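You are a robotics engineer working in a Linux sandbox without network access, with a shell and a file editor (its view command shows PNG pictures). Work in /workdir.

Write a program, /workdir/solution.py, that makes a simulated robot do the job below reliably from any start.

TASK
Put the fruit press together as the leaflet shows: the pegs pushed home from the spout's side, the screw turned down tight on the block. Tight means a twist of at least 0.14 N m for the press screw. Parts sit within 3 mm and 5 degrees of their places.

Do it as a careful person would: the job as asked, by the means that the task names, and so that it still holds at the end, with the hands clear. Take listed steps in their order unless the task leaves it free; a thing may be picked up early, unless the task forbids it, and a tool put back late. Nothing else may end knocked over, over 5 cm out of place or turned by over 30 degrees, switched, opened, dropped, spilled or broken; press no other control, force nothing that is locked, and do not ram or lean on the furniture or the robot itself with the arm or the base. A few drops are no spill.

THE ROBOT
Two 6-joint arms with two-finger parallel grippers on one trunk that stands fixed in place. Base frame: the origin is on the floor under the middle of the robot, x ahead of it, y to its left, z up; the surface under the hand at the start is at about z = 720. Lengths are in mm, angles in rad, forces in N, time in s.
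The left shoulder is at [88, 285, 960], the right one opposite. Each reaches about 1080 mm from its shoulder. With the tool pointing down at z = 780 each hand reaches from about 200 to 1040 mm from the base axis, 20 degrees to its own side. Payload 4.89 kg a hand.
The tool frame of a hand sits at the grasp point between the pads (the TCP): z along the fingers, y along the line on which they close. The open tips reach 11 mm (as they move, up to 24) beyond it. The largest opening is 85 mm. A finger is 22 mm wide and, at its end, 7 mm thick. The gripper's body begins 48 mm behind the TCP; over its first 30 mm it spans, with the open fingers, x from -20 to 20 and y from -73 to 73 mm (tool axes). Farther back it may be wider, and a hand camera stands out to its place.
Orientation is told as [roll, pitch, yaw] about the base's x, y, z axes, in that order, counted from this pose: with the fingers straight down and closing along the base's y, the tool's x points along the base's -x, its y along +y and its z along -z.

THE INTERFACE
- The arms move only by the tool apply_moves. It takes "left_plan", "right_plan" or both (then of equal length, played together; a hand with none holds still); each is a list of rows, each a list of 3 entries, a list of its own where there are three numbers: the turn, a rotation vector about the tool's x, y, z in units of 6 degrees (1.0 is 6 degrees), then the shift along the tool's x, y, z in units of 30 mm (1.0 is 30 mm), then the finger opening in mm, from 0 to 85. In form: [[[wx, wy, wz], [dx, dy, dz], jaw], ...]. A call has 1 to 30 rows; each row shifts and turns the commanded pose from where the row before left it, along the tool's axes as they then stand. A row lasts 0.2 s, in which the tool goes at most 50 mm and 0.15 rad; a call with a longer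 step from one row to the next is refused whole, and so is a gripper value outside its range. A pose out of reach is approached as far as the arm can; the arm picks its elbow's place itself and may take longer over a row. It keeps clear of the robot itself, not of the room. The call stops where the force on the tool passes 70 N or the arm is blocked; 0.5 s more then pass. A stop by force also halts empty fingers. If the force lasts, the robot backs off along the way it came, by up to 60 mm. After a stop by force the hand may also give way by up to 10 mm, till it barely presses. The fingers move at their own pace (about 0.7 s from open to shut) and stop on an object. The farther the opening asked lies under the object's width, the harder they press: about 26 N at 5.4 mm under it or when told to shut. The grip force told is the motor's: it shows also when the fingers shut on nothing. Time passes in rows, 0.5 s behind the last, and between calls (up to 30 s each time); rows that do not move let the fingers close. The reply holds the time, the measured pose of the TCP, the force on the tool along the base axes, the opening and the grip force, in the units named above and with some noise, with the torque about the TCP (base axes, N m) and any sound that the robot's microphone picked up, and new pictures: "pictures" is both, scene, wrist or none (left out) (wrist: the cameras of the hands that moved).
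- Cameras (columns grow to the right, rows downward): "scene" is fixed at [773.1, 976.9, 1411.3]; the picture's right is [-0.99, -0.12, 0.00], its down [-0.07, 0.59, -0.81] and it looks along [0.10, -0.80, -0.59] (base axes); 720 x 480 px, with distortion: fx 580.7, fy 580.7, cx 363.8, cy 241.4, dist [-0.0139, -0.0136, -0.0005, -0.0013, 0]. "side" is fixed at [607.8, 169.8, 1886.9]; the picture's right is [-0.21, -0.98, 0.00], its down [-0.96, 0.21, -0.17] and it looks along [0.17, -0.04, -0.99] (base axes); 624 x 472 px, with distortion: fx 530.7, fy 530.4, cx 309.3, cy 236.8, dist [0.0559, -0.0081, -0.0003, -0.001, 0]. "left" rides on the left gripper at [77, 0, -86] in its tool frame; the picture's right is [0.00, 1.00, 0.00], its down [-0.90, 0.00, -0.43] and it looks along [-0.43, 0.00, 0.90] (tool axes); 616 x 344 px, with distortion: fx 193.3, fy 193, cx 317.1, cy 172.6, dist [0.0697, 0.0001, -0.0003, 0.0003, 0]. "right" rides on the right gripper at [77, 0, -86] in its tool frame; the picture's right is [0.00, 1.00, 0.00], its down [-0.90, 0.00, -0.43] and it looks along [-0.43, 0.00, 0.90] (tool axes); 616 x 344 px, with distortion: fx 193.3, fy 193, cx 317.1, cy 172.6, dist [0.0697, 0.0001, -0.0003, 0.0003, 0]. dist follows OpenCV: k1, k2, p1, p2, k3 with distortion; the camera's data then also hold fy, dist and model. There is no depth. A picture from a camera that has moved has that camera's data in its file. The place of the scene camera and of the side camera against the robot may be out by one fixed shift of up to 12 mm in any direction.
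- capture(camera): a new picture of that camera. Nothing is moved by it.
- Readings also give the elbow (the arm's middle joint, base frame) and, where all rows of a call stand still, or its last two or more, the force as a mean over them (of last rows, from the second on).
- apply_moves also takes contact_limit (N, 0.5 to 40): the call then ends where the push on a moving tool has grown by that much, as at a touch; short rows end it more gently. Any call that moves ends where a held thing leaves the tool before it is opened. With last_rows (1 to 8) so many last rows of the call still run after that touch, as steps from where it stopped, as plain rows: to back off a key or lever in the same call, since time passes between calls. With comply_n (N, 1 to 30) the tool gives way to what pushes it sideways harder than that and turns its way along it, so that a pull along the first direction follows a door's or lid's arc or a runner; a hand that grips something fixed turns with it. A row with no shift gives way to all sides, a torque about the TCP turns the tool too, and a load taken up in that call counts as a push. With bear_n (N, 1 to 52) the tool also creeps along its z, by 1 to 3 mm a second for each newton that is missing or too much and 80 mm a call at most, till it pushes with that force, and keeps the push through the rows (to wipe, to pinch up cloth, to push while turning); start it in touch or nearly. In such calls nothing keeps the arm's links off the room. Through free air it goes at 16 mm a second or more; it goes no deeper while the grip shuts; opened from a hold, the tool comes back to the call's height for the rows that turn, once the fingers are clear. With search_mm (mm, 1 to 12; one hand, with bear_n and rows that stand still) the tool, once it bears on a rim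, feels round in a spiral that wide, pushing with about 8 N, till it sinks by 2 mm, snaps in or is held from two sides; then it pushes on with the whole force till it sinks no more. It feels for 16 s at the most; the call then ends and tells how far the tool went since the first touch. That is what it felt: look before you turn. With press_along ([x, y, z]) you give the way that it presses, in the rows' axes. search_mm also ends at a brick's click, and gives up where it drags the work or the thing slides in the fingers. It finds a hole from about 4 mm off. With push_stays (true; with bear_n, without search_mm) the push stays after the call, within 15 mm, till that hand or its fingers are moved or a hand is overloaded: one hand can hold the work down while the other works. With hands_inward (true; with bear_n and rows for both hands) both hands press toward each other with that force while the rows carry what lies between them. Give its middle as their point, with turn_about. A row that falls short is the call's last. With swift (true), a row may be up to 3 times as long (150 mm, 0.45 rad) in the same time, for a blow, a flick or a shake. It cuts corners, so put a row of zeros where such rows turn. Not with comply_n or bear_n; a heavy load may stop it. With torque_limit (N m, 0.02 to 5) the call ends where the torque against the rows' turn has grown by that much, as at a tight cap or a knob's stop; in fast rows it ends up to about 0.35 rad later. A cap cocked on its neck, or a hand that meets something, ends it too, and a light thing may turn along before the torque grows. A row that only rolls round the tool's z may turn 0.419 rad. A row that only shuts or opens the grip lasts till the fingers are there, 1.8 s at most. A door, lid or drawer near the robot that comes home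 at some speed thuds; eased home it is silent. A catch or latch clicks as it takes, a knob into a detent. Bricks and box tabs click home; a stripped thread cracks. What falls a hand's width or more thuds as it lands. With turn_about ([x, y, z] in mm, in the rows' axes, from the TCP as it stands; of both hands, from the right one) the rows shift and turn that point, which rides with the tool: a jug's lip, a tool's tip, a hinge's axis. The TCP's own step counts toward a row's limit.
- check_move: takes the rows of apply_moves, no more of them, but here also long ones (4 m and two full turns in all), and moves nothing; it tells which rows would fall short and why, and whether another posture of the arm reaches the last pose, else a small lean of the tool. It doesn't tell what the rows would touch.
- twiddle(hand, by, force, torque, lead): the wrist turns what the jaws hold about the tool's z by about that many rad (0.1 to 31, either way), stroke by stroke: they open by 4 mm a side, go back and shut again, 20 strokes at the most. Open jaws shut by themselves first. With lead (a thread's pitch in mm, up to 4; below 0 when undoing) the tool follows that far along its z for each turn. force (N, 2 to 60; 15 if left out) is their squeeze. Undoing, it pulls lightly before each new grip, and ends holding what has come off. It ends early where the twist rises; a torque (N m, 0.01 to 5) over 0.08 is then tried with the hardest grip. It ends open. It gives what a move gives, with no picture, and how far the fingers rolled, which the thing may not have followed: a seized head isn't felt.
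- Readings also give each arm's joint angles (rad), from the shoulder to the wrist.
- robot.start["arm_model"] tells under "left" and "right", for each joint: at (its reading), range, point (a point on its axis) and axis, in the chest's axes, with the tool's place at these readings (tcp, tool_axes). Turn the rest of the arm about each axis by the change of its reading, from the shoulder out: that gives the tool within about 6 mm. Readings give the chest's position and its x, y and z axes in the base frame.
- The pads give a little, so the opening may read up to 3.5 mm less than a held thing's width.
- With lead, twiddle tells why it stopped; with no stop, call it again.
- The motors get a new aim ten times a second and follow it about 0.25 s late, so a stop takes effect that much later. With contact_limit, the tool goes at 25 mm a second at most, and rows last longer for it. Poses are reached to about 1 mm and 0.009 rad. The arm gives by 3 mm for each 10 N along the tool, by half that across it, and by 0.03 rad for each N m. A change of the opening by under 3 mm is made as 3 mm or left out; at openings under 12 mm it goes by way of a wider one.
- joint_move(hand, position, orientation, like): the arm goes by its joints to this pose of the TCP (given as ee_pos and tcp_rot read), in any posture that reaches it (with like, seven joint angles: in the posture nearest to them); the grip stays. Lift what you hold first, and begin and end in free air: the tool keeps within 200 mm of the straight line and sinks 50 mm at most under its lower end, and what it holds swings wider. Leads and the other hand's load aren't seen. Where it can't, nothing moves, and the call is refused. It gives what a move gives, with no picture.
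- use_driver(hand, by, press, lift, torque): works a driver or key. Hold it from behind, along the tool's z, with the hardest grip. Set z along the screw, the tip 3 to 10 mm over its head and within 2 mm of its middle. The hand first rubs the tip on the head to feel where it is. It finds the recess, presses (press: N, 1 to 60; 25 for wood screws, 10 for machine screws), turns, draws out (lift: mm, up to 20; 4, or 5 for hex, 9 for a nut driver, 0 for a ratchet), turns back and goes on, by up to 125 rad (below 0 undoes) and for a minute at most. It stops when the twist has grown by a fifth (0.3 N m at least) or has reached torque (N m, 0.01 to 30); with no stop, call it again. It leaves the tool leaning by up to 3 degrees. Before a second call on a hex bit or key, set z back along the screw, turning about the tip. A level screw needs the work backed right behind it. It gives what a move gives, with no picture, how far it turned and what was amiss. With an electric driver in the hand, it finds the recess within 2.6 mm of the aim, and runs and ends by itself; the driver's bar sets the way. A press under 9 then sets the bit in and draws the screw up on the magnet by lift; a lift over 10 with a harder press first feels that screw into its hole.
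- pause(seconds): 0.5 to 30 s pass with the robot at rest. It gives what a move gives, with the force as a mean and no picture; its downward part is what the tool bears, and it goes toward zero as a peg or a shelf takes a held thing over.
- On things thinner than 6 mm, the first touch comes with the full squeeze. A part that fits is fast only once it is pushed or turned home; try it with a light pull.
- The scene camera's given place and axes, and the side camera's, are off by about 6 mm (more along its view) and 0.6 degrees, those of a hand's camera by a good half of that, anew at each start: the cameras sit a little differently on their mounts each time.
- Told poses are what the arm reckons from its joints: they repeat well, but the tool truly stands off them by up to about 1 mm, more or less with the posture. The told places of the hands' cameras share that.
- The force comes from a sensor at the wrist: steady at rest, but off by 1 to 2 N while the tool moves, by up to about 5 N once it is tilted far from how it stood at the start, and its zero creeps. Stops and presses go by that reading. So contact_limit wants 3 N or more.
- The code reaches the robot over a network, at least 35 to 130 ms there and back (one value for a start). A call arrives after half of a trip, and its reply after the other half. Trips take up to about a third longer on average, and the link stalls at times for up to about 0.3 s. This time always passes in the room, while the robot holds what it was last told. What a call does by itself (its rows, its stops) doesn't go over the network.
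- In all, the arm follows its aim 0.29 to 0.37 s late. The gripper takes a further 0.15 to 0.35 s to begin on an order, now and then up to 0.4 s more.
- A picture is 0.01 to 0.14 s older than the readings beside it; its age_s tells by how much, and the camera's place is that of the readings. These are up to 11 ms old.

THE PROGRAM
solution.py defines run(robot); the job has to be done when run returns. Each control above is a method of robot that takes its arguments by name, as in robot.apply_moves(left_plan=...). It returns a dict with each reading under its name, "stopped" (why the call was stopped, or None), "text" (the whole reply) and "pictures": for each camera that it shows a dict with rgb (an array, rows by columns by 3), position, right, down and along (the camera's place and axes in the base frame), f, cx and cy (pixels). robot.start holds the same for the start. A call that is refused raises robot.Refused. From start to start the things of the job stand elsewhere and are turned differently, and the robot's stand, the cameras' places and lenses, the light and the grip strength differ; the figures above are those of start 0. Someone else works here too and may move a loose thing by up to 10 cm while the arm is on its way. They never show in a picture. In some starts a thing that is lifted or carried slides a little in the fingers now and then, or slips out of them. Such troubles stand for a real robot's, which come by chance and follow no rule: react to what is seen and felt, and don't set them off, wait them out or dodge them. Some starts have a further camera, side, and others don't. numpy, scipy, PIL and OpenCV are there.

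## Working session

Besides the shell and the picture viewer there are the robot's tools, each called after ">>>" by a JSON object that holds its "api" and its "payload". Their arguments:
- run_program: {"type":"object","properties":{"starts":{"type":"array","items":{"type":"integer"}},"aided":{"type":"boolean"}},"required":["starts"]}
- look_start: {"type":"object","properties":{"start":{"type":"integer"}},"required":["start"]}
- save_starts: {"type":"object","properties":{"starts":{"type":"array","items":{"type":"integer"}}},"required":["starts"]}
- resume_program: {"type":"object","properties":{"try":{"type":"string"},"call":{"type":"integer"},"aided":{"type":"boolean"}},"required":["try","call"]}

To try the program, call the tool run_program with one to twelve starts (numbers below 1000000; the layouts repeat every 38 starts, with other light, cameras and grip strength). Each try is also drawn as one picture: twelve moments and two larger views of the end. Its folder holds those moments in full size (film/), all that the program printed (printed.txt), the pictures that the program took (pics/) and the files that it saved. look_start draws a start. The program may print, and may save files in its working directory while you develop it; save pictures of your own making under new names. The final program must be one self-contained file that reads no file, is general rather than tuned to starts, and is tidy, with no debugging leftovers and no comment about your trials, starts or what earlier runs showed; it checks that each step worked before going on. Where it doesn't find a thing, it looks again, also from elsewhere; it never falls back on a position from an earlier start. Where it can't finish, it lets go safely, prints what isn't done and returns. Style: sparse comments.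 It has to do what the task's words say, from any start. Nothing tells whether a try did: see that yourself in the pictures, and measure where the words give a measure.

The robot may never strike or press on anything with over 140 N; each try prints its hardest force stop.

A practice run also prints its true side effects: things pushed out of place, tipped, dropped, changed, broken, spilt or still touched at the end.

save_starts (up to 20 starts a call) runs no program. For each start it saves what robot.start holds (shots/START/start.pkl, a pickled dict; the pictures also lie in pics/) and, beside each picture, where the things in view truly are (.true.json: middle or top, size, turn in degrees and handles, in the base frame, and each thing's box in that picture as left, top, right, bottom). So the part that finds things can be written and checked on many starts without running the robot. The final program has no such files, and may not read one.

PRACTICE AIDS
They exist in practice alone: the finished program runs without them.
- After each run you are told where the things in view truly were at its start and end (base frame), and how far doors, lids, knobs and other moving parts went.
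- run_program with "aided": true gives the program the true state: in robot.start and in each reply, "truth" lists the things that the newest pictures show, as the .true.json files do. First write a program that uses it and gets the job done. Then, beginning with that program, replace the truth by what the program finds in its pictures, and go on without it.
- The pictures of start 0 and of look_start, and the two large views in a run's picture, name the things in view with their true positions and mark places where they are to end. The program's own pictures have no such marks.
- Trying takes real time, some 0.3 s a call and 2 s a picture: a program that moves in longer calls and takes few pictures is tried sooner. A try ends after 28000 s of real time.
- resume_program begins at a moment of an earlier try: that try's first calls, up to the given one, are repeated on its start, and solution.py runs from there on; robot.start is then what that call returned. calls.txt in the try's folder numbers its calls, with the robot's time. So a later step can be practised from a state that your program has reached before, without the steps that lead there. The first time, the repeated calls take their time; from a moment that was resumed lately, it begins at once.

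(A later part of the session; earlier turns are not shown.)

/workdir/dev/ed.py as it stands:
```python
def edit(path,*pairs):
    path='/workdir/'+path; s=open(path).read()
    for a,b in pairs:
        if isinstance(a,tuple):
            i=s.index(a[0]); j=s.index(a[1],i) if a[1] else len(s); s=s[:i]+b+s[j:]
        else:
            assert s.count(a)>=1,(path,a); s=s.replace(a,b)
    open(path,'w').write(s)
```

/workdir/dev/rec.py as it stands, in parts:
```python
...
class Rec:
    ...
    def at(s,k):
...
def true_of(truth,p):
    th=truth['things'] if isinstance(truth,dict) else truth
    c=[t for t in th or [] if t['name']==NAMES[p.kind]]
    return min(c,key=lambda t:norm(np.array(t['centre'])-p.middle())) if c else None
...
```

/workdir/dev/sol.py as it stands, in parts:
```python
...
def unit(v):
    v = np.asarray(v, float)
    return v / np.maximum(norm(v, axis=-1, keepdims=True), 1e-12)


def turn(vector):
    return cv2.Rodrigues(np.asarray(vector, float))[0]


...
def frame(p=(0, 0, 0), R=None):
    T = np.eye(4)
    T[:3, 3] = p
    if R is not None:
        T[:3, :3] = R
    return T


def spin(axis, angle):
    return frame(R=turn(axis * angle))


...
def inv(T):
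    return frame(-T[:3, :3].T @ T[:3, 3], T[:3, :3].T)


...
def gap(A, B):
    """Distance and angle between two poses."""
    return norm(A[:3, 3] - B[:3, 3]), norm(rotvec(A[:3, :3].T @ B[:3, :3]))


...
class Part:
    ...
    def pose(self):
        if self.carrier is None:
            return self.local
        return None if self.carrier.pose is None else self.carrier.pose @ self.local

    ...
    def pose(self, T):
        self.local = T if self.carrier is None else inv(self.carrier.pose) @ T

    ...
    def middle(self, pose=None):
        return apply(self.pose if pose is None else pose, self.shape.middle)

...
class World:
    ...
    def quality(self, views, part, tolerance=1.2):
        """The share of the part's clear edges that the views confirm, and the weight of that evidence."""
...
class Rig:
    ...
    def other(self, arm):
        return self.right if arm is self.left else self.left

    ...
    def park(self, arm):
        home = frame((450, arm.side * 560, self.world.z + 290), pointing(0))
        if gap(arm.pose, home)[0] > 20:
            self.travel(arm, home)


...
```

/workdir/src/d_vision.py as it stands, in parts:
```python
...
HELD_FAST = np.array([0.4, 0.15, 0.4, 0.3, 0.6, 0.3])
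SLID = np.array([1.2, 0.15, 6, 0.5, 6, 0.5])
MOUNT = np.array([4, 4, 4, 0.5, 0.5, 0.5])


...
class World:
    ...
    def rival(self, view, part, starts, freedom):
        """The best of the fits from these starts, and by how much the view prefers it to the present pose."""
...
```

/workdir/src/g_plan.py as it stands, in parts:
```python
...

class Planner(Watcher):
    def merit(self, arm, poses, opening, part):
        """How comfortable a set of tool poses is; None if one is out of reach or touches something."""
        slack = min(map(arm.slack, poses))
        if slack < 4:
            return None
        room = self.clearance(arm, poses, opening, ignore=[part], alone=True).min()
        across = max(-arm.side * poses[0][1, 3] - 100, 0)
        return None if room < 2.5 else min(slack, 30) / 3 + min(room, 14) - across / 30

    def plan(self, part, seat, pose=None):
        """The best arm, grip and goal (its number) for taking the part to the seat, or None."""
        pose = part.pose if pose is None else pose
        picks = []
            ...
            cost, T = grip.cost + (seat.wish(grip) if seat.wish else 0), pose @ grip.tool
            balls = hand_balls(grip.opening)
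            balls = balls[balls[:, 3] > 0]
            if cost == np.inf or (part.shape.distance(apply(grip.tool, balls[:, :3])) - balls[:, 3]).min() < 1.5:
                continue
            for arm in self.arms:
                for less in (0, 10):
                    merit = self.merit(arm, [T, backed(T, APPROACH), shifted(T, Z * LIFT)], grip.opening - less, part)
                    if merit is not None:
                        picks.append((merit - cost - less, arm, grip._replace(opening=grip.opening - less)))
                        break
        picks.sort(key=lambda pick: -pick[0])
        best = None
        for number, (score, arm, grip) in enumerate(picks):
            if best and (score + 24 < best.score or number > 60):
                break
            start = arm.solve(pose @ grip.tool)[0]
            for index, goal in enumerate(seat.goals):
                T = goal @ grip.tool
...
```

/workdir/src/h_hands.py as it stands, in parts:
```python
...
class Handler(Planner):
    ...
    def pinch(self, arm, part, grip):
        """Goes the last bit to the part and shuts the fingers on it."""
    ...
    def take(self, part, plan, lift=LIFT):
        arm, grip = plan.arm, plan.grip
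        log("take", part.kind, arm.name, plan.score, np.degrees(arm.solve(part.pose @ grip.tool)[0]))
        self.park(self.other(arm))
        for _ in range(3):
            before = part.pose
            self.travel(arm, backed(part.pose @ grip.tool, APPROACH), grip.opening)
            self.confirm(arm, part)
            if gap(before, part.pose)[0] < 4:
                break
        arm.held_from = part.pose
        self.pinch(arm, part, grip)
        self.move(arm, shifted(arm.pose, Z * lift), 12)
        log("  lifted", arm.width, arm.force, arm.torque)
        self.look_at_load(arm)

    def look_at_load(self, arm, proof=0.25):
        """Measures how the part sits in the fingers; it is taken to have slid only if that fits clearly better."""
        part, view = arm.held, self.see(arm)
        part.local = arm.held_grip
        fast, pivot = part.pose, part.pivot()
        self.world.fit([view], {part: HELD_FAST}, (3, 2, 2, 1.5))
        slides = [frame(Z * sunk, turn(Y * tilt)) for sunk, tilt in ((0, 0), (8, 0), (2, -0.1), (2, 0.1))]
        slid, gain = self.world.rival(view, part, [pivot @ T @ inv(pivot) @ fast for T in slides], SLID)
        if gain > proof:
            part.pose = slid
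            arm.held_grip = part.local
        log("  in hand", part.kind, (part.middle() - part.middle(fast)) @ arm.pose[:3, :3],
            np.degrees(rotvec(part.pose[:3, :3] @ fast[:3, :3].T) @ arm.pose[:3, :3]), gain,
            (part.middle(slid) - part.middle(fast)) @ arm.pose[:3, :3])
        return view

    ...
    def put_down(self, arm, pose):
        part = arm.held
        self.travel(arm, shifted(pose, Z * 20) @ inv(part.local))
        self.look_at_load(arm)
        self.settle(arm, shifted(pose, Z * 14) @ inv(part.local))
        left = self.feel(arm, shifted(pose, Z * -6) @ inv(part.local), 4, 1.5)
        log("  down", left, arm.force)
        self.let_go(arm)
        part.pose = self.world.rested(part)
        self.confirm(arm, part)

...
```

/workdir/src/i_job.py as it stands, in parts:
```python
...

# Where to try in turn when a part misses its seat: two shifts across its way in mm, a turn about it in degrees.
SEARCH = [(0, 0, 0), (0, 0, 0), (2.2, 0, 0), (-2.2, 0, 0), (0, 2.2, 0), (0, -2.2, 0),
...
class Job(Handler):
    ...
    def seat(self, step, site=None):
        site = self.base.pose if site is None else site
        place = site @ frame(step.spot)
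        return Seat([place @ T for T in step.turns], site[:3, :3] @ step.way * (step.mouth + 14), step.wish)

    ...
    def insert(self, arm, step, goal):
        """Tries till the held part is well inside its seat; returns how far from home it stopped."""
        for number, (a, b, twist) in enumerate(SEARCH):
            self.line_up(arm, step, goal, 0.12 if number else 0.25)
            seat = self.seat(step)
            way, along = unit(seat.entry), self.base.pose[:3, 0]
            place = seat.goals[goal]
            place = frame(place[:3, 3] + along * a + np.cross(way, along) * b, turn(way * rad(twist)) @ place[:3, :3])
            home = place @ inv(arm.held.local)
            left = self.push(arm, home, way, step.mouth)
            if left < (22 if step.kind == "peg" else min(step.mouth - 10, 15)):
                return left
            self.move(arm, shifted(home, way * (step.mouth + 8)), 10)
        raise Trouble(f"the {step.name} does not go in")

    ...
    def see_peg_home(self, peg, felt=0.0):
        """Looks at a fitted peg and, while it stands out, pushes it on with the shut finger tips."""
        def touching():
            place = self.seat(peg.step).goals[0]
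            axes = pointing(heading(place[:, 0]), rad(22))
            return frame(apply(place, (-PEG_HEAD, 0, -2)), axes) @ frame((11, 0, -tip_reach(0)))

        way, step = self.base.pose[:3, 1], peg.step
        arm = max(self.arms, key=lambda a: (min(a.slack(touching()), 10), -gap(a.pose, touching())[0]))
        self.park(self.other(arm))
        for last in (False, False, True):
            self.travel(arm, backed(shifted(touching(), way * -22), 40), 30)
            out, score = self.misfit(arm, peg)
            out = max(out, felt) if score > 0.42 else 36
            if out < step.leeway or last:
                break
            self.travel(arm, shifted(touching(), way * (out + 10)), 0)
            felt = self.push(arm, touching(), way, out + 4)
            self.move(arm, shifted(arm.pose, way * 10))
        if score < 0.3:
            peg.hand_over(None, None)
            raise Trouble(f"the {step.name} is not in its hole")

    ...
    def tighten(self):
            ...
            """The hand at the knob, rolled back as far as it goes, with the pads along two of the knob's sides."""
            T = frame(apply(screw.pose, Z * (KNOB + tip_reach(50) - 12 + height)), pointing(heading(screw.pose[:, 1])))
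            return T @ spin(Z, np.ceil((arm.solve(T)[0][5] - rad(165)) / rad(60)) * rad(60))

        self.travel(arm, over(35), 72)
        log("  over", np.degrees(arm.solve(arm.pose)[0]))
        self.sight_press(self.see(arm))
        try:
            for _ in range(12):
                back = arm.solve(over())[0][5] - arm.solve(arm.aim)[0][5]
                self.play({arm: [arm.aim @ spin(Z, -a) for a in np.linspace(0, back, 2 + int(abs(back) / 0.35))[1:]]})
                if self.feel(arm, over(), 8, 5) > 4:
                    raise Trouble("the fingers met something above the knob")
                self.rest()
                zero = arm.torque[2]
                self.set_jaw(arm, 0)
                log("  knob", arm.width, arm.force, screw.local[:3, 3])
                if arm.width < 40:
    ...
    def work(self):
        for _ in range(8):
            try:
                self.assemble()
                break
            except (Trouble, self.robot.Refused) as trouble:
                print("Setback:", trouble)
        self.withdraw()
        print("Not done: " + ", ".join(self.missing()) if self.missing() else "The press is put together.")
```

View /workdir/dev/v/a.png

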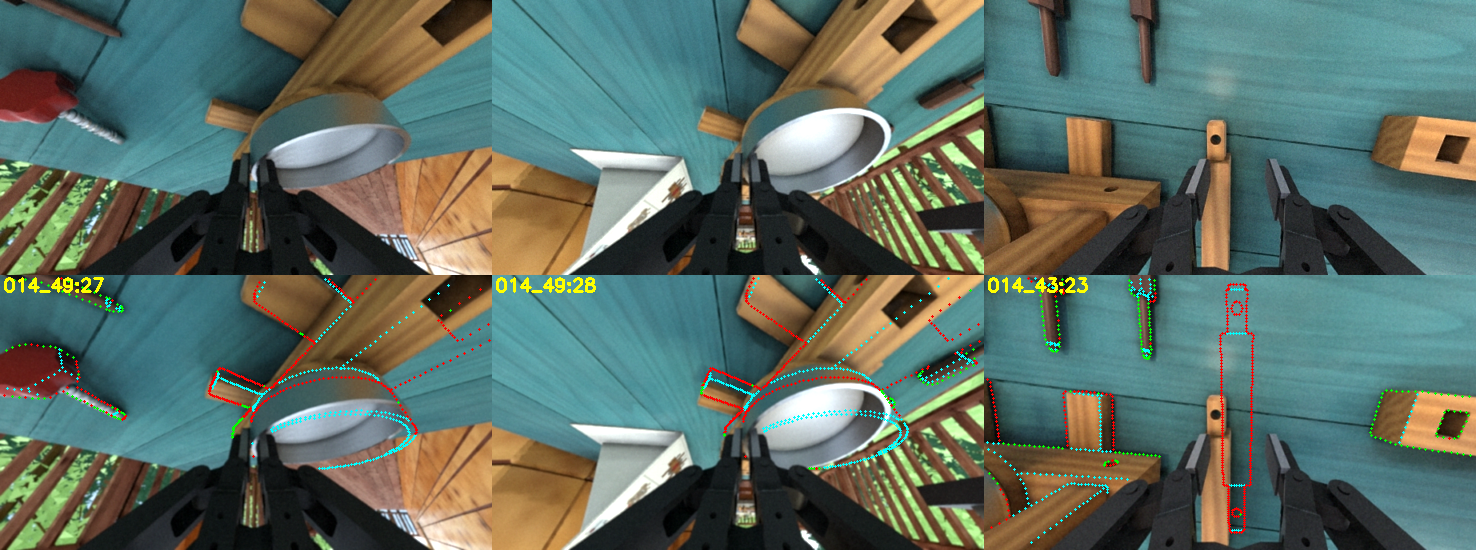

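```bash
cd /workdir; python3 - <<'E'
import sys; sys.path.insert(0,'dev')
from ed import edit
edit('src/d_vision.py',("SLID = np.array([1.2, 0.15, 6, 0.5, 6, 0.5])\n","SLID = np.array([1.2, 0.15, 6, 0.5, 6, 0.5])\nSAGGED = np.array([1.5, 1.5, 6, 8, 6, 2.0])\n"))
edit('src/h_hands.py',
("""        slides = [frame(Z * sunk, turn(Y * tilt)) for sunk, tilt in ((0, 0), (8, 0), (2, -0.1), (2, 0.1))]
        slid, gain = self.world.rival(view, part, [pivot @ T @ inv(pivot) @ fast for T in slides], SLID)
""","""        slides, freedom = [frame(Z * sunk, turn(Y * tilt)) for sunk, tilt in ((0, 0), (8, 0), (2, -0.1), (2, 0.1))], SLID
        if part is self.base:
            slides, freedom = slides + [spin(X, tilt) for tilt in (-0.18, -0.09, 0.09, 0.18)], SAGGED
        slid, gain = self.world.rival(view, part, [pivot @ T @ inv(pivot) @ fast for T in slides], freedom)
"""),
("inv(part.local), 4, 1.5)","inv(part.local), 8 if part is self.base else 4, 1.5)"),
("""        self.park(self.other(arm))
        for _ in range(3):
            before = part.pose""","""        self.park(self.other(arm))
        self.failed.append((arm, part.pose @ grip.tool))
        for _ in range(3):
            before = part.pose"""),
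("""        self.pinch(arm, part, grip)
""","""        self.pinch(arm, part, grip)
        self.failed.pop()
"""))
edit('src/g_plan.py',
("""class Planner(Watcher):
""","""class Planner(Watcher):
    def __init__(self, robot):
        super().__init__(robot)
        self.failed = []

"""),
("""                    if merit is not None:
                        picks.append((merit - cost - less, arm,""","""                    if merit is not None:
                        merit -= 8 * sum(a is arm and np.less(gap(T, F), (12, 0.2)).all() for a, F in self.failed)
                        picks.append((merit - cost - less, arm,"""))
edit('src/i_job.py',
(("# Where to try in turn","TIGHT ="),"""# Where to try in turn when a part misses its seat: shifts along and across the pads in mm, a turn in degrees.
SEARCH = [(0, 0, 0), (0, 0, 0), (2.2, 0, 0), (-2.2, 0, 0), (0, 2.2, 0), (0, -2.2, 0), (4.4, 0, 0), (-4.4, 0, 0),
          (2, 2, 1), (-2, -2, -1), (-2, 2, -1), (2, -2, 1)]
"""),
("""            way, along = unit(seat.entry), self.base.pose[:3, 0]
""","""            way = unit(seat.entry)
            along = unit(np.cross(way, arm.pose[:3, 1])) if step.kind != "peg" else Z
"""),
("for _ in range(8):\n            try:","for _ in range(12):\n            try:"))
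E
dev/build.sh dev/hooks.py dev/run1.py; cd dev; cat t_held.py | head -40; OMP_NUM_THREADS=1 python3 - <<'E'
from rec import *
for run,ks in (('014_start49',(27,28)),('014_start43',(15,16)),('014_start39',(27,28)),('014_start48',(27,28)),('014_start46',(27,28))):
    r=Rec(run); keep=None
    for k in ks:
        v=r.at(k); arm=r.arm; p=arm.held
        if keep is not None: arm.held_grip=keep
        r.rig.see=lambda a:v
        r.rig.look_at_load(arm); keep=arm.held_grip
        t=true_of(r.truth,p); print(run,k,np.round((t['centre']-p.middle())@arm.pose[:3,:3],1),t['tilt'],np.degrees(np.arccos(p.pose[2,2])).round(1))
E
```

```text
from rec import *
import os
sol.log=lambda *a:None
import collections
kinds=sys.argv[1].split(','); runs=sys.argv[2:] or ['012_start0','012_start4','012_start7','012_start9','012_start13','012_start21']
stat=collections.defaultdict(list)
for run in runs:
    r=Rec('h'+run); last=(None,-5)
    for i,e in enumerate(r.R):
        v=r.at(i); arm=r.arm; p=arm.held
        if last[0] is not p or e['k']!=last[1]+1: state=(p.fast_grip,p.fast_grip); orig=p.fast_grip; p.sag=arm.pose[2,:3]
        last=(p,e['k'])
        if p.kind not in kinds and kinds!=['all']: continue
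        p.grip,p.fast_grip=state; p.pose=arm.pose@p.grip
        r.rig.see=lambda a:v
        out=[]; sol.log=lambda *a:out.append(a)
        r.rig.look_at_load(arm); state=(p.grip,p.fast_grip)
        t=true_of(r.truth,p)
        if not t: continue
        O=arm.pose@orig; R=arm.pose[:3,:3]
        true=(t['centre']-p.middle(O))@R; est=(p.middle()-p.middle(O))@R
        tl=lambda P:np.degrees(np.arccos(np.clip(P[2,0 if p.kind=='peg' else 2],-1,1)))
        tt=t.get('tilt',0); f=lambda a:min(a,180-a)
        dt=f(tl(p.pose))-f(tt)
        err=norm(est-true); stat[p.kind].append((err,abs(dt)))
        if err>2.6 or abs(dt)>2.2 or out[-1][4]>0.1:
            print(run,e['k'],p.kind,'true',np.round(true).astype(int),'est',np.round(est,1),f'tilt true {tt} geo {tl(O):.0f} est {tl(p.pose):.1f}','|',f'{out[-1][4]:.2f}',np.round(out[-1][5],1),'BAD' if err>2.2 or abs(dt)>2.2 else '')
for k,s in stat.items():
    s=np.array(s); print(k,len(s),'mean',s.mean(0).round(2),'max',s.max(0).round(1),'bad',(s.max(1)>2.2).sum())
  in hand base [ 5.13 -3.19  3.45] [ 2.95  0.19 -4.84] 0.47 [ 5.13 -3.19  3.45]
014_start49 27 [-0.3 -0.  -0.3] 5 5.6
  in hand base [-7.24 -0.71  6.49] [  1.34 -10.72   1.24] 0.5 [-7.24 -0.71  6.49]
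014_start49 28 [ 0.2 -0.3 -0.6] 13 12.4
  in hand base [-0.1   2.28  2.42] [-2.17  0.49 -0.47] 0.48 [-0.1   2.28  2.42]
014_start43 15 [ 0.4 -0.5 -0.1] 3 2.4
  in hand base [0.01 0.55 0.65] [-0.49  0.13 -0.02] 0.05 [-0.1   0.71  0.77]
014_start43 16 [ 0.7 -0.6  0.8] 1 0.5
  in hand base [-0.1   0.78  1.76] [-1.13  0.15 -0.12] 0.73 [-0.1   0.78  1.76]
014_start39 27 [ 0.8 -0.2 -0.3] 1 1.2
  in hand base [0.03 0.11 0.09] [-0.1  -0.   -0.02] 0.0 [0.05 0.16 0.03]
014_start39 28 [ 0.8 -0.3 -0.6] 0 0.3
  in hand base [-0.52 -0.66  1.03] [1.02 0.27 1.01] 0.27 [-0.52 -0.66  1.03]
014_start48 27 [ 0.9 -0.3 -0.5] 1 1.1
  in hand base [ 0.05 -0.11  0.02] [0.12 0.02 0.05] 0.0 [ 0.07 -0.17 -0.03]
014_start48 28 [-0.6 -0.3 -0. ] 1 1.0
  in hand base [-0.29  1.23  1.34] [-1.11  0.2  -0.2 ] 0.72 [-0.29  1.23  1.34]
014_start46 27 [-0.4  0.  -0.3] 1 1.4
  in hand base [0.02 0.03 0.11] [-0.09  0.    0.03] 0.0 [0.02 0.01 0.11]
014_start46 28 [0.5 0.1 0.3] 0 0.1
```

```bash
cd /workdir/dev; OMP_NUM_THREADS=1 python3 - <<'E'
from rec import *
r=Rec('014_start41'); v=r.at(18); print((v.room==0).mean(), [np.round(r.w.quality([v],p),2) for p in r.w.parts if p.kind=='peg'])
E
```

```text
0.15674550739957716 [array([ 0.84, 10.27]), array([ 1.  , 18.23]), array([1.  , 7.34]), array([ 0.86, 17.88])]
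```

>>> {"api": "run_program", "payload": {"starts": [79,40,52,53,54,55,56,57,58,60,61,62], "aided": true}}

```text
start 79: the program ran to its end; ended at 2317 s after 1227 calls; force stops 0; side effects: fp plate is still touched; picture: runs/015_start79/film.png
truly, at the start (base frame, mm): press base middle [933.0, 71.0, 764.0], turned -106.0 degrees; press post middle [789.0, 255.0, 738.0], turned -84.0 degrees; press post middle [830.0, 339.0, 738.0], turned -90.0 degrees; press peg middle [732.0, 195.0, 728.0], turned -90.0 degrees; press peg middle [749.0, 130.0, 728.0], turned -91.0 degrees; press peg middle [710.0, 88.0, 728.0], turned -89.0 degrees; press peg middle [734.0, 38.0, 728.0], turned -70.0 degrees; slatted basket middle [910.0, -135.0, 760.0], turned -90.0 degrees; pressing block middle [742.0, -115.0, 743.0], turned 69.0 degrees; press beam middle [915.0, 520.0, 739.0], turned -57.0 degrees; press screw middle [928.0, -277.0, 737.0], turned -68.0 degrees; screw block middle [790.0, -240.0, 740.0], turned -90.0 degrees
truly, at the end (base frame, mm): press base middle [748.0, -40.0, 764.0], turned -120.0 degrees; press post middle [704.0, -120.0, 853.0], turned -120.0 degrees; press post middle [795.0, 39.0, 853.0], turned -120.0 degrees; press peg middle [692.0, -114.0, 755.0], turned -120.0 degrees; press peg middle [784.0, 46.0, 755.0], turned -120.0 degrees; press peg middle [660.0, 112.0, 729.0], turned 1.0 degrees; press peg middle [852.0, 183.0, 729.0], turned -71.0 degrees; slatted basket middle [750.0, -41.0, 827.0], turned -77.0 degrees; pressing block middle [153.0, -104.0, 85.0], turned 93.0 degrees; press beam middle [915.0, 520.0, 739.0], turned -57.0 degrees; press screw middle [928.0, -277.0, 737.0], turned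 -68.0 degrees
.................................................................................................................................................................................................................................................................................................................................................................................................................................................................................................................................................................................................................................................................................................................................................................................................................................................................................................................................................................................................................................................................................................................................................................................................................................................................................................................................................................................................................................................................................................................................................................................................................................................................................................................................................................................................................................................................................................................................................................................................................................................................................................................................................................................................................................................................................................................................................................................................................................................................................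..................................................................................................................

start 40: the program ran to its end; ended at 1315 s after 836 calls; force stops 0; side effects: none; picture: runs/015_start40/film.png
truly, at the start (base frame, mm): press base middle [987.0, -37.0, 764.0], turned 91.0 degrees; press post middle [924.0, 198.0, 738.0], turned -74.0 degrees; press post middle [921.0, 354.0, 738.0], turned -76.0 degrees; press peg middle [685.0, 206.0, 728.0], turned -104.0 degrees; press peg middle [682.0, 131.0, 728.0], turned -61.0 degrees; press peg middle [834.0, 94.0, 728.0], turned -60.0 degrees; press peg middle [825.0, -124.0, 728.0], turned -106.0 degrees; slatted basket middle [681.0, -170.0, 760.0], turned 88.0 degrees; pressing block middle [819.0, -20.0, 743.0], turned -77.0 degrees; press beam middle [854.0, 484.0, 739.0], turned 168.0 degrees; press screw middle [826.0, -329.0, 737.0], turned -29.0 degrees; screw block middle [790.0, -240.0, 740.0], turned -90.0 degrees
truly, at the end (base frame, mm): press base middle [780.0, 63.0, 764.0], turned -120.0 degrees; press post middle [827.0, 142.0, 853.0], turned -120.0 degrees; press post middle [735.0, -18.0, 853.0], turned -120.0 degrees; press peg middle [815.0, 149.0, 755.0], turned -120.0 degrees; press peg middle [724.0, -10.0, 754.0], turned -121.0 degrees; press peg middle [814.0, 149.0, 944.0], turned -120.0 degrees; press peg middle [723.0, -10.0, 944.0], turned -121.0 degrees; slatted basket middle [781.0, 62.0, 827.0], turned 93.0 degrees; pressing block middle [781.0, 62.0, 865.0], turned -94.0 degrees; press beam middle [781.0, 62.0, 929.0], turned 60.0 degrees; press screw middle [781.0, 62.0, 948.0], turned -158.0 degrees
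................................................................................................................................................................................................................................................................................................................................................................................................................................................................................................................................................................................................................................................................................................................................................................................................................................................................................................................................................................................................................................................................................................................................................................................................................................................................................................................................................................................................................................................................................................................................................................................................................................................................................................................................................................................................................................................................................................................................................................................................................................................................................................................................................................................................................................................................................................................................................................................................................................................................................................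...................................................................................................

start 52: the program ran to its end; ended at 870 s after 590 calls; force stops 0; side effects: none; picture: runs/015_start52/film.png
truly, at the start (base frame, mm): press base middle [886.0, 87.0, 764.0], turned -88.0 degrees; press post middle [790.0, 287.0, 738.0], turned -82.0 degrees; press post middle [733.0, 356.0, 738.0], turned -92.0 degrees; press peg middle [662.0, 203.0, 728.0], turned -68.0 degrees; press peg middle [679.0, 152.0, 728.0], turned -91.0 degrees; press peg middle [679.0, 104.0, 728.0], turned -95.0 degrees; press peg middle [667.0, 9.0, 728.0], turned -89.0 degrees; slatted basket middle [944.0, -118.0, 760.0], turned 166.0 degrees; pressing block middle [634.0, -112.0, 743.0], turned 99.0 degrees; press beam middle [842.0, 543.0, 739.0], turned 173.0 degrees; press screw middle [974.0, -267.0, 737.0], turned 83.0 degrees; screw block middle [740.0, -240.0, 740.0], turned -90.0 degrees
truly, at the end (base frame, mm): press base middle [823.0, 101.0, 764.0], turned -90.0 degrees; press post middle [825.0, 193.0, 853.0], turned -90.0 degrees; press post middle [825.0, 9.0, 853.0], turned -90.0 degrees; press peg middle [812.0, 8.0, 944.0], turned -89.0 degrees; press peg middle [811.0, 194.0, 944.0], turned -91.0 degrees; press peg middle [811.0, 9.0, 755.0], turned -90.0 degrees; press peg middle [810.0, 193.0, 754.0], turned -91.0 degrees; slatted basket middle [824.0, 100.0, 827.0], turned 168.0 degrees; pressing block middle [824.0, 100.0, 865.0], turned 109.0 degrees; press beam middle [825.0, 101.0, 929.0], turned 90.0 degrees; press screw middle [825.0, 101.0, 948.0], turned -148.0 degrees
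................................................................................................................................................................................................................................................................................................................................................................................................................................................................................................................................................................................................................................................................................................................................................................................................................................................................................................................................................................................................................................................................................................................................................................................................................................................................................................................................................................................................................................................................................................................................................................................................................................................................................................................................................................................................................................................................................................................................................................................................................................................................................................................................................................................................................................................................................................................................................................................................................................................................................................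...................................................................................................

start 53: the program ran to its end; ended at 1093 s after 727 calls; force stops 0; side effects: none; picture: runs/015_start53/film.png
truly, at the start (base frame, mm): press base middle [872.0, 73.0, 764.0], turned -88.0 degrees; press post middle [785.0, 238.0, 738.0], turned -92.0 degrees; press post middle [790.0, 304.0, 738.0], turned -84.0 degrees; press peg middle [664.0, 145.0, 728.0], turned -75.0 degrees; press peg middle [685.0, 85.0, 728.0], turned -69.0 degrees; press peg middle [633.0, 21.0, 728.0], turned -79.0 degrees; press peg middle [705.0, -68.0, 728.0], turned -114.0 degrees; slatted basket middle [835.0, -152.0, 760.0], turned -150.0 degrees; pressing block middle [665.0, -187.0, 743.0], turned 39.0 degrees; press beam middle [729.0, 434.0, 739.0], turned -156.0 degrees; press screw middle [649.0, -347.0, 737.0], turned 71.0 degrees; screw block middle [740.0, -290.0, 740.0], turned -90.0 degrees
truly, at the end (base frame, mm): press base middle [824.0, 101.0, 764.0], turned -105.0 degrees; press post middle [801.0, 11.0, 853.0], turned -106.0 degrees; press post middle [850.0, 189.0, 853.0], turned -106.0 degrees; press peg middle [836.0, 193.0, 944.0], turned -108.0 degrees; press peg middle [788.0, 15.0, 944.0], turned -106.0 degrees; press peg middle [787.0, 16.0, 754.0], turned -105.0 degrees; press peg middle [835.0, 192.0, 754.0], turned -102.0 degrees; slatted basket middle [825.0, 100.0, 827.0], turned -134.0 degrees; pressing block middle [825.0, 100.0, 865.0], turned 64.0 degrees; press beam middle [826.0, 100.0, 929.0], turned -106.0 degrees; press screw middle [826.0, 100.0, 948.0], turned -145.0 degrees
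................................................................................................................................................................................................................................................................................................................................................................................................................................................................................................................................................................................................................................................................................................................................................................................................................................................................................................................................................................................................................................................................................................................................................................................................................................................................................................................................................................................................................................................................................................................................................................................................................................................................................................................................................................................................................................................................................................................................................................................................................................................................................................................................................................................................................................................................................................................................................................................................................................................................................................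...................................................................................................

start 54: the program ran to its end; ended at 896 s after 625 calls; force stops 0; side effects: none; picture: runs/015_start54/film.png
truly, at the start (base frame, mm): press base middle [982.0, -9.0, 764.0], turned 169.0 degrees; press post middle [831.0, 212.0, 738.0], turned -75.0 degrees; press post middle [781.0, 292.0, 738.0], turned -88.0 degrees; press peg middle [761.0, 107.0, 728.0], turned -69.0 degrees; press peg middle [764.0, 7.0, 728.0], turned -121.0 degrees; press peg middle [646.0, 53.0, 728.0], turned -97.0 degrees; press peg middle [648.0, -20.0, 728.0], turned -83.0 degrees; slatted basket middle [938.0, -263.0, 760.0], turned -25.0 degrees; pressing block middle [652.0, -302.0, 743.0], turned -92.0 degrees; press beam middle [736.0, 438.0, 739.0], turned -35.0 degrees; press screw middle [733.0, -130.0, 737.0], turned 60.0 degrees; screw block middle [740.0, -290.0, 740.0], turned -90.0 degrees
truly, at the end (base frame, mm): press base middle [734.0, -81.0, 764.0], turned -120.0 degrees; press post middle [689.0, -161.0, 853.0], turned -121.0 degrees; press post middle [782.0, -2.0, 853.0], turned -120.0 degrees; press peg middle [677.0, -154.0, 754.0], turned -118.0 degrees; press peg middle [676.0, -155.0, 944.0], turned -120.0 degrees; press peg middle [770.0, 6.0, 754.0], turned -122.0 degrees; press peg middle [770.0, 4.0, 944.0], turned -118.0 degrees; slatted basket middle [736.0, -81.0, 827.0], turned -19.0 degrees; pressing block middle [736.0, -81.0, 865.0], turned -80.0 degrees; press beam middle [736.0, -82.0, 929.0], turned -121.0 degrees; press screw middle [736.0, -82.0, 948.0], turned -157.0 degrees
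................................................................................................................................................................................................................................................................................................................................................................................................................................................................................................................................................................................................................................................................................................................................................................................................................................................................................................................................................................................................................................................................................................................................................................................................................................................................................................................................................................................................................................................................................................................................................................................................................................................................................................................................................................................................................................................................................................................................................................................................................................................................................................................................................................................................................................................................................................................................................................................................................................................................................................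...................................................................................................

start 55: the program ran to its end; ended at 933 s after 653 calls; force stops 0; side effects: none; picture: runs/015_start55/film.png
truly, at the start (base frame, mm): press base middle [801.0, -42.0, 764.0], turned -92.0 degrees; press post middle [730.0, 151.0, 738.0], turned -88.0 degrees; press post middle [783.0, 212.0, 738.0], turned -82.0 degrees; press peg middle [653.0, 35.0, 728.0], turned -56.0 degrees; press peg middle [641.0, -29.0, 728.0], turned -101.0 degrees; press peg middle [640.0, -186.0, 728.0], turned -95.0 degrees; press peg middle [645.0, -101.0, 728.0], turned -61.0 degrees; slatted basket middle [753.0, -266.0, 760.0], turned -170.0 degrees; pressing block middle [951.0, -314.0, 743.0], turned 91.0 degrees; press beam middle [709.0, 333.0, 739.0], turned -158.0 degrees; press screw middle [691.0, -487.0, 737.0], turned -150.0 degrees; screw block middle [690.0, -390.0, 740.0], turned -90.0 degrees; leaflet middle [1038.0, 160.0, 853.0], turned -95.0 degrees
truly, at the end (base frame, mm): press base middle [779.0, -20.0, 764.0], turned -90.0 degrees; press post middle [779.0, -112.0, 853.0], turned -91.0 degrees; press post middle [781.0, 72.0, 853.0], turned -91.0 degrees; press peg middle [765.0, -111.0, 754.0], turned -93.0 degrees; press peg middle [767.0, 72.0, 754.0], turned -89.0 degrees; press peg middle [765.0, -111.0, 944.0], turned -93.0 degrees; press peg middle [765.0, 71.0, 944.0], turned -87.0 degrees; slatted basket middle [780.0, -19.0, 827.0], turned -165.0 degrees; pressing block middle [780.0, -20.0, 865.0], turned 110.0 degrees; press beam middle [780.0, -20.0, 929.0], turned 89.0 degrees; press screw middle [780.0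, -20.0, 948.0], turned -166.0 degrees; screw block middle [690.0, -390.0, 740.0], turned -90.0 degrees
........................................................................................................................................................................................................................................................................................................................................................................................................................................................................................................................................................................................................................................................................................................................................................................................................................................................................................................................................................................................................................................................................................................................................................................................................................................................................................................................................................................................................................................................................................................................................................................................................................................................................................................................................................................................................................................................................................................................................................................................................................................................................................................................................................................................................................................................................................................................................................................................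...........................................................................................................................................................................................................

start 56: the program ran to its end; ended at 809 s after 593 calls; force stops 0; side effects: none; picture: runs/015_start56/film.png
truly, at the start (base frame, mm): press base middle [836.0, 64.0, 764.0], turned -75.0 degrees; press post middle [794.0, 238.0, 738.0], turned -89.0 degrees; press post middle [806.0, 320.0, 738.0], turned -89.0 degrees; press peg middle [651.0, 183.0, 728.0], turned -110.0 degrees; press peg middle [632.0, 82.0, 728.0], turned -92.0 degrees; press peg middle [660.0, 18.0, 728.0], turned -84.0 degrees; press peg middle [634.0, -37.0, 728.0], turned -72.0 degrees; slatted basket middle [980.0, -203.0, 760.0], turned 99.0 degrees; pressing block middle [631.0, -121.0, 743.0], turned 69.0 degrees; press beam middle [766.0, 438.0, 739.0], turned -157.0 degrees; press screw middle [658.0, -259.0, 737.0], turned 28.0 degrees; screw block middle [740.0, -290.0, 740.0], turned -90.0 degrees
truly, at the end (base frame, mm): press base middle [779.0, -40.0, 764.0], turned -90.0 degrees; press post middle [781.0, 51.0, 853.0], turned -91.0 degrees; press post middle [780.0, -132.0, 853.0], turned -90.0 degrees; press peg middle [766.0, -133.0, 944.0], turned -90.0 degrees; press peg middle [767.0, 52.0, 755.0], turned -90.0 degrees; press peg middle [767.0, 51.0, 944.0], turned -88.0 degrees; press peg middle [767.0, -132.0, 754.0], turned -91.0 degrees; slatted basket middle [781.0, -40.0, 827.0], turned 108.0 degrees; pressing block middle [780.0, -41.0, 865.0], turned 65.0 degrees; press beam middle [780.0, -40.0, 929.0], turned 90.0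 degrees; press screw middle [780.0, -40.0, 948.0], turned -159.0 degrees
......................................................................................................................................................................................................................................................................................................................................................................................................................................................................................................................................................................................................................................................................................................................................................................................................................................................................................................................................................................................................................................................................................................................................................................................................................................................................................................................................................................................................................................................................................................................................................................................................................................................................................................................................................................................................................................................................................................................................................................................................................................................................................................................................................................................................................................................................................................................................................................................................................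.............................................................................................................................................................................

start 57: the program ran to its end; ended at 1063 s after 705 calls; force stops 0; side effects: none; picture: runs/015_start57/film.png
truly, at the start (base frame, mm): press base middle [927.0, -55.0, 764.0], turned -111.0 degrees; press post middle [859.0, 142.0, 738.0], turned -81.0 degrees; press post middle [881.0, 222.0, 738.0], turned -89.0 degrees; press peg middle [690.0, 47.0, 728.0], turned -123.0 degrees; press peg middle [694.0, -16.0, 728.0], turned -79.0 degrees; press peg middle [706.0, -96.0, 728.0], turned -73.0 degrees; press peg middle [729.0, -162.0, 728.0], turned -65.0 degrees; slatted basket middle [931.0, -333.0, 760.0], turned -108.0 degrees; pressing block middle [792.0, -291.0, 743.0], turned -156.0 degrees; press beam middle [785.0, 290.0, 739.0], turned 6.0 degrees; press screw middle [809.0, -484.0, 737.0], turned 58.0 degrees; screw block middle [790.0, -390.0, 740.0], turned -90.0 degrees
truly, at the end (base frame, mm): press base middle [809.0, 78.0, 764.0], turned -75.0 degrees; press post middle [787.0, 168.0, 853.0], turned -75.0 degrees; press post middle [835.0, -10.0, 853.0], turned -75.0 degrees; press peg middle [774.0, 165.0, 944.0], turned -76.0 degrees; press peg middle [773.0, 164.0, 754.0], turned -77.0 degrees; press peg middle [822.0, -14.0, 754.0], turned -73.0 degrees; press peg middle [821.0, -13.0, 944.0], turned -77.0 degrees; slatted basket middle [810.0, 79.0, 827.0], turned -79.0 degrees; pressing block middle [811.0, 79.0, 865.0], turned -134.0 degrees; press beam middle [811.0, 79.0, 929.0], turned -75.0 degrees; press screw middle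 [811.0, 79.0, 948.0], turned -140.0 degrees
...................................................................................................................................................................................................................................................................................................................................................................................................................................................................................................................................................................................................................................................................................................................................................................................................................................................................................................................................................................................................................................................................................................................................................................................................................................................................................................................................................................................................................................................................................................................................................................................................................................................................................................................................................................................................................................................................................................................................................................................................................................................................................................................................................................................................................................................................................................................................................................................................................................................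................................................................................................................................................

start 58: the program ran to its end; ended at 959 s after 636 calls; force stops 0; side effects: none; picture: runs/015_start58/film.png
truly, at the start (base frame, mm): press base middle [826.0, 54.0, 764.0], turned 104.0 degrees; press post middle [782.0, 245.0, 738.0], turned -97.0 degrees; press post middle [748.0, 305.0, 738.0], turned -90.0 degrees; press peg middle [618.0, 174.0, 728.0], turned -104.0 degrees; press peg middle [653.0, 113.0, 728.0], turned -92.0 degrees; press peg middle [629.0, 36.0, 728.0], turned -101.0 degrees; press peg middle [647.0, -53.0, 728.0], turned -106.0 degrees; slatted basket middle [766.0, -185.0, 760.0], turned 18.0 degrees; pressing block middle [619.0, -162.0, 743.0], turned 37.0 degrees; press beam middle [790.0, 449.0, 739.0], turned 44.0 degrees; press screw middle [888.0, -296.0, 737.0], turned 180.0 degrees; screw block middle [690.0, -290.0, 740.0], turned -90.0 degrees
truly, at the end (base frame, mm): press base middle [795.0, 80.0, 764.0], turned -105.0 degrees; press post middle [772.0, -9.0, 853.0], turned -106.0 degrees; press post middle [821.0, 168.0, 853.0], turned -105.0 degrees; press peg middle [759.0, -5.0, 944.0], turned -106.0 degrees; press peg middle [808.0, 172.0, 944.0], turned -106.0 degrees; press peg middle [758.0, -5.0, 754.0], turned -107.0 degrees; press peg middle [807.0, 172.0, 755.0], turned -107.0 degrees; slatted basket middle [797.0, 80.0, 827.0], turned 25.0 degrees; pressing block middle [795.0, 79.0, 865.0], turned 46.0 degrees; press beam middle [797.0, 79.0, 929.0], turned 74.0 degrees; press screw middle [797.0, 79.0, 948.0], turned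 -144.0 degrees
................................................................................................................................................................................................................................................................................................................................................................................................................................................................................................................................................................................................................................................................................................................................................................................................................................................................................................................................................................................................................................................................................................................................................................................................................................................................................................................................................................................................................................................................................................................................................................................................................................................................................................................................................................................................................................................................................................................................................................................................................................................................................................................................................................................................................................................................................................................................................................................................................................................................................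...................................................................................................................

start 60: the program ran to its end; ended at 897 s after 613 calls; force stops 0; side effects: none; picture: runs/015_start60/film.png
truly, at the start (base frame, mm): press base middle [822.0, 2.0, 764.0], turned -179.0 degrees; press post middle [717.0, 246.0, 738.0], turned -96.0 degrees; press post middle [748.0, 305.0, 738.0], turned -90.0 degrees; press peg middle [633.0, 177.0, 728.0], turned -69.0 degrees; press peg middle [652.0, 113.0, 728.0], turned -88.0 degrees; press peg middle [617.0, 63.0, 728.0], turned -104.0 degrees; press peg middle [611.0, -31.0, 728.0], turned -60.0 degrees; slatted basket middle [963.0, -230.0, 760.0], turned 68.0 degrees; pressing block middle [629.0, -162.0, 743.0], turned 125.0 degrees; press beam middle [656.0, 443.0, 739.0], turned -136.0 degrees; press screw middle [791.0, -171.0, 737.0], turned 26.0 degrees; screw block middle [690.0, -290.0, 740.0], turned -90.0 degrees
truly, at the end (base frame, mm): press base middle [764.0, 20.0, 764.0], turned -120.0 degrees; press post middle [719.0, -60.0, 853.0], turned -120.0 degrees; press post middle [812.0, 99.0, 853.0], turned -121.0 degrees; press peg middle [800.0, 106.0, 944.0], turned -120.0 degrees; press peg middle [707.0, -53.0, 754.0], turned -119.0 degrees; press peg middle [800.0, 107.0, 754.0], turned -122.0 degrees; press peg middle [707.0, -52.0, 944.0], turned -123.0 degrees; slatted basket middle [766.0, 19.0, 827.0], turned 85.0 degrees; pressing block middle [765.0, 20.0, 865.0], turned 143.0 degrees; press beam middle [765.0, 19.0, 929.0], turned -121.0 degrees; press screw middle [765.0, 19.0, 948.0], turned -151.0 degrees
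................................................................................................................................................................................................................................................................................................................................................................................................................................................................................................................................................................................................................................................................................................................................................................................................................................................................................................................................................................................................................................................................................................................................................................................................................................................................................................................................................................................................................................................................................................................................................................................................................................................................................................................................................................................................................................................................................................................................................................................................................................................................................................................................................................................................................................................................................................................................................................................................................................................................................................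...................................................................................................

start 61: the program ran to its end; ended at 1085 s after 739 calls; force stops 0; side effects: none; picture: runs/015_start61/film.png
truly, at the start (base frame, mm): press base middle [878.0, 8.0, 764.0], turned -86.0 degrees; press post middle [810.0, 183.0, 738.0], turned -91.0 degrees; press post middle [824.0, 273.0, 738.0], turned -96.0 degrees; press peg middle [723.0, 95.0, 728.0], turned -85.0 degrees; press peg middle [693.0, 53.0, 728.0], turned -94.0 degrees; press peg middle [708.0, -19.0, 728.0], turned -87.0 degrees; press peg middle [691.0, -83.0, 728.0], turned -118.0 degrees; slatted basket middle [936.0, -321.0, 760.0], turned -89.0 degrees; pressing block middle [843.0, -187.0, 743.0], turned -36.0 degrees; press beam middle [829.0, 407.0, 739.0], turned 164.0 degrees; press screw middle [678.0, -347.0, 737.0], turned -129.0 degrees; screw block middle [790.0, -340.0, 740.0], turned -90.0 degrees
truly, at the end (base frame, mm): press base middle [748.0, -80.0, 764.0], turned -120.0 degrees; press post middle [704.0, -160.0, 853.0], turned -120.0 degrees; press post middle [796.0, -1.0, 853.0], turned -120.0 degrees; press peg middle [692.0, -153.0, 754.0], turned -121.0 degrees; press peg middle [784.0, 7.0, 944.0], turned -121.0 degrees; press peg middle [783.0, 6.0, 754.0], turned -119.0 degrees; press peg middle [692.0, -152.0, 944.0], turned -121.0 degrees; slatted basket middle [749.0, -80.0, 827.0], turned -87.0 degrees; pressing block middle [750.0, -80.0, 865.0], turned -18.0 degrees; press beam middle [750.0, -80.0, 929.0], turned 60.0 degrees; press screw middle [750.0, -80.0, 948.0], turned -176.0 degrees
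................................................................................................................................................................................................................................................................................................................................................................................................................................................................................................................................................................................................................................................................................................................................................................................................................................................................................................................................................................................................................................................................................................................................................................................................................................................................................................................................................................................................................................................................................................................................................................................................................................................................................................................................................................................................................................................................................................................................................................................................................................................................................................................................................................................................................................................................................................................................................................................................................................................................................................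...................................................................................................

start 62: the program ran to its end; ended at 1232 s after 760 calls; force stops 0; side effects: none; picture: runs/015_start62/film.png
truly, at the start (base frame, mm): press base middle [924.0, 106.0, 764.0], turned -6.0 degrees; press post middle [851.0, 253.0, 738.0], turned -91.0 degrees; press post middle [817.0, 328.0, 738.0], turned -75.0 degrees; press peg middle [688.0, 139.0, 728.0], turned -95.0 degrees; press peg middle [680.0, 75.0, 728.0], turned -82.0 degrees; press peg middle [712.0, 10.0, 728.0], turned -71.0 degrees; press peg middle [814.0, -32.0, 728.0], turned -83.0 degrees; slatted basket middle [930.0, -254.0, 760.0], turned 26.0 degrees; pressing block middle [684.0, -301.0, 743.0], turned 93.0 degrees; press beam middle [793.0, 438.0, 739.0], turned 11.0 degrees; press screw middle [774.0, -163.0, 737.0], turned -77.0 degrees; screw block middle [790.0, -290.0, 740.0], turned -90.0 degrees
truly, at the end (base frame, mm): press base middle [824.0, 180.0, 764.0], turned -90.0 degrees; press post middle [825.0, 88.0, 853.0], turned 90.0 degrees; press post middle [826.0, 272.0, 853.0], turned -90.0 degrees; press peg middle [811.0, 272.0, 755.0], turned -90.0 degrees; press peg middle [810.0, 88.0, 754.0], turned -88.0 degrees; press peg middle [811.0, 87.0, 944.0], turned -88.0 degrees; press peg middle [813.0, 273.0, 944.0], turned -91.0 degrees; slatted basket middle [825.0, 180.0, 827.0], turned 51.0 degrees; pressing block middle [824.0, 180.0, 865.0], turned 26.0 degrees; press beam middle [826.0, 180.0, 929.0], turned -90.0 degrees; press screw middle [826.0, 180.0, 948.0], turned -146.0 degrees
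................................................................................................................................................................................................................................................................................................................................................................................................................................................................................................................................................................................................................................................................................................................................................................................................................................................................................................................................................................................................................................................................................................................................................................................................................................................................................................................................................................................................................................................................................................................................................................................................................................................................................................................................................................................................................................................................................................................................................................................................................................................................................................................................................................................................................................................................................................................................................................................................................................................................................................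...................................................................................................
```

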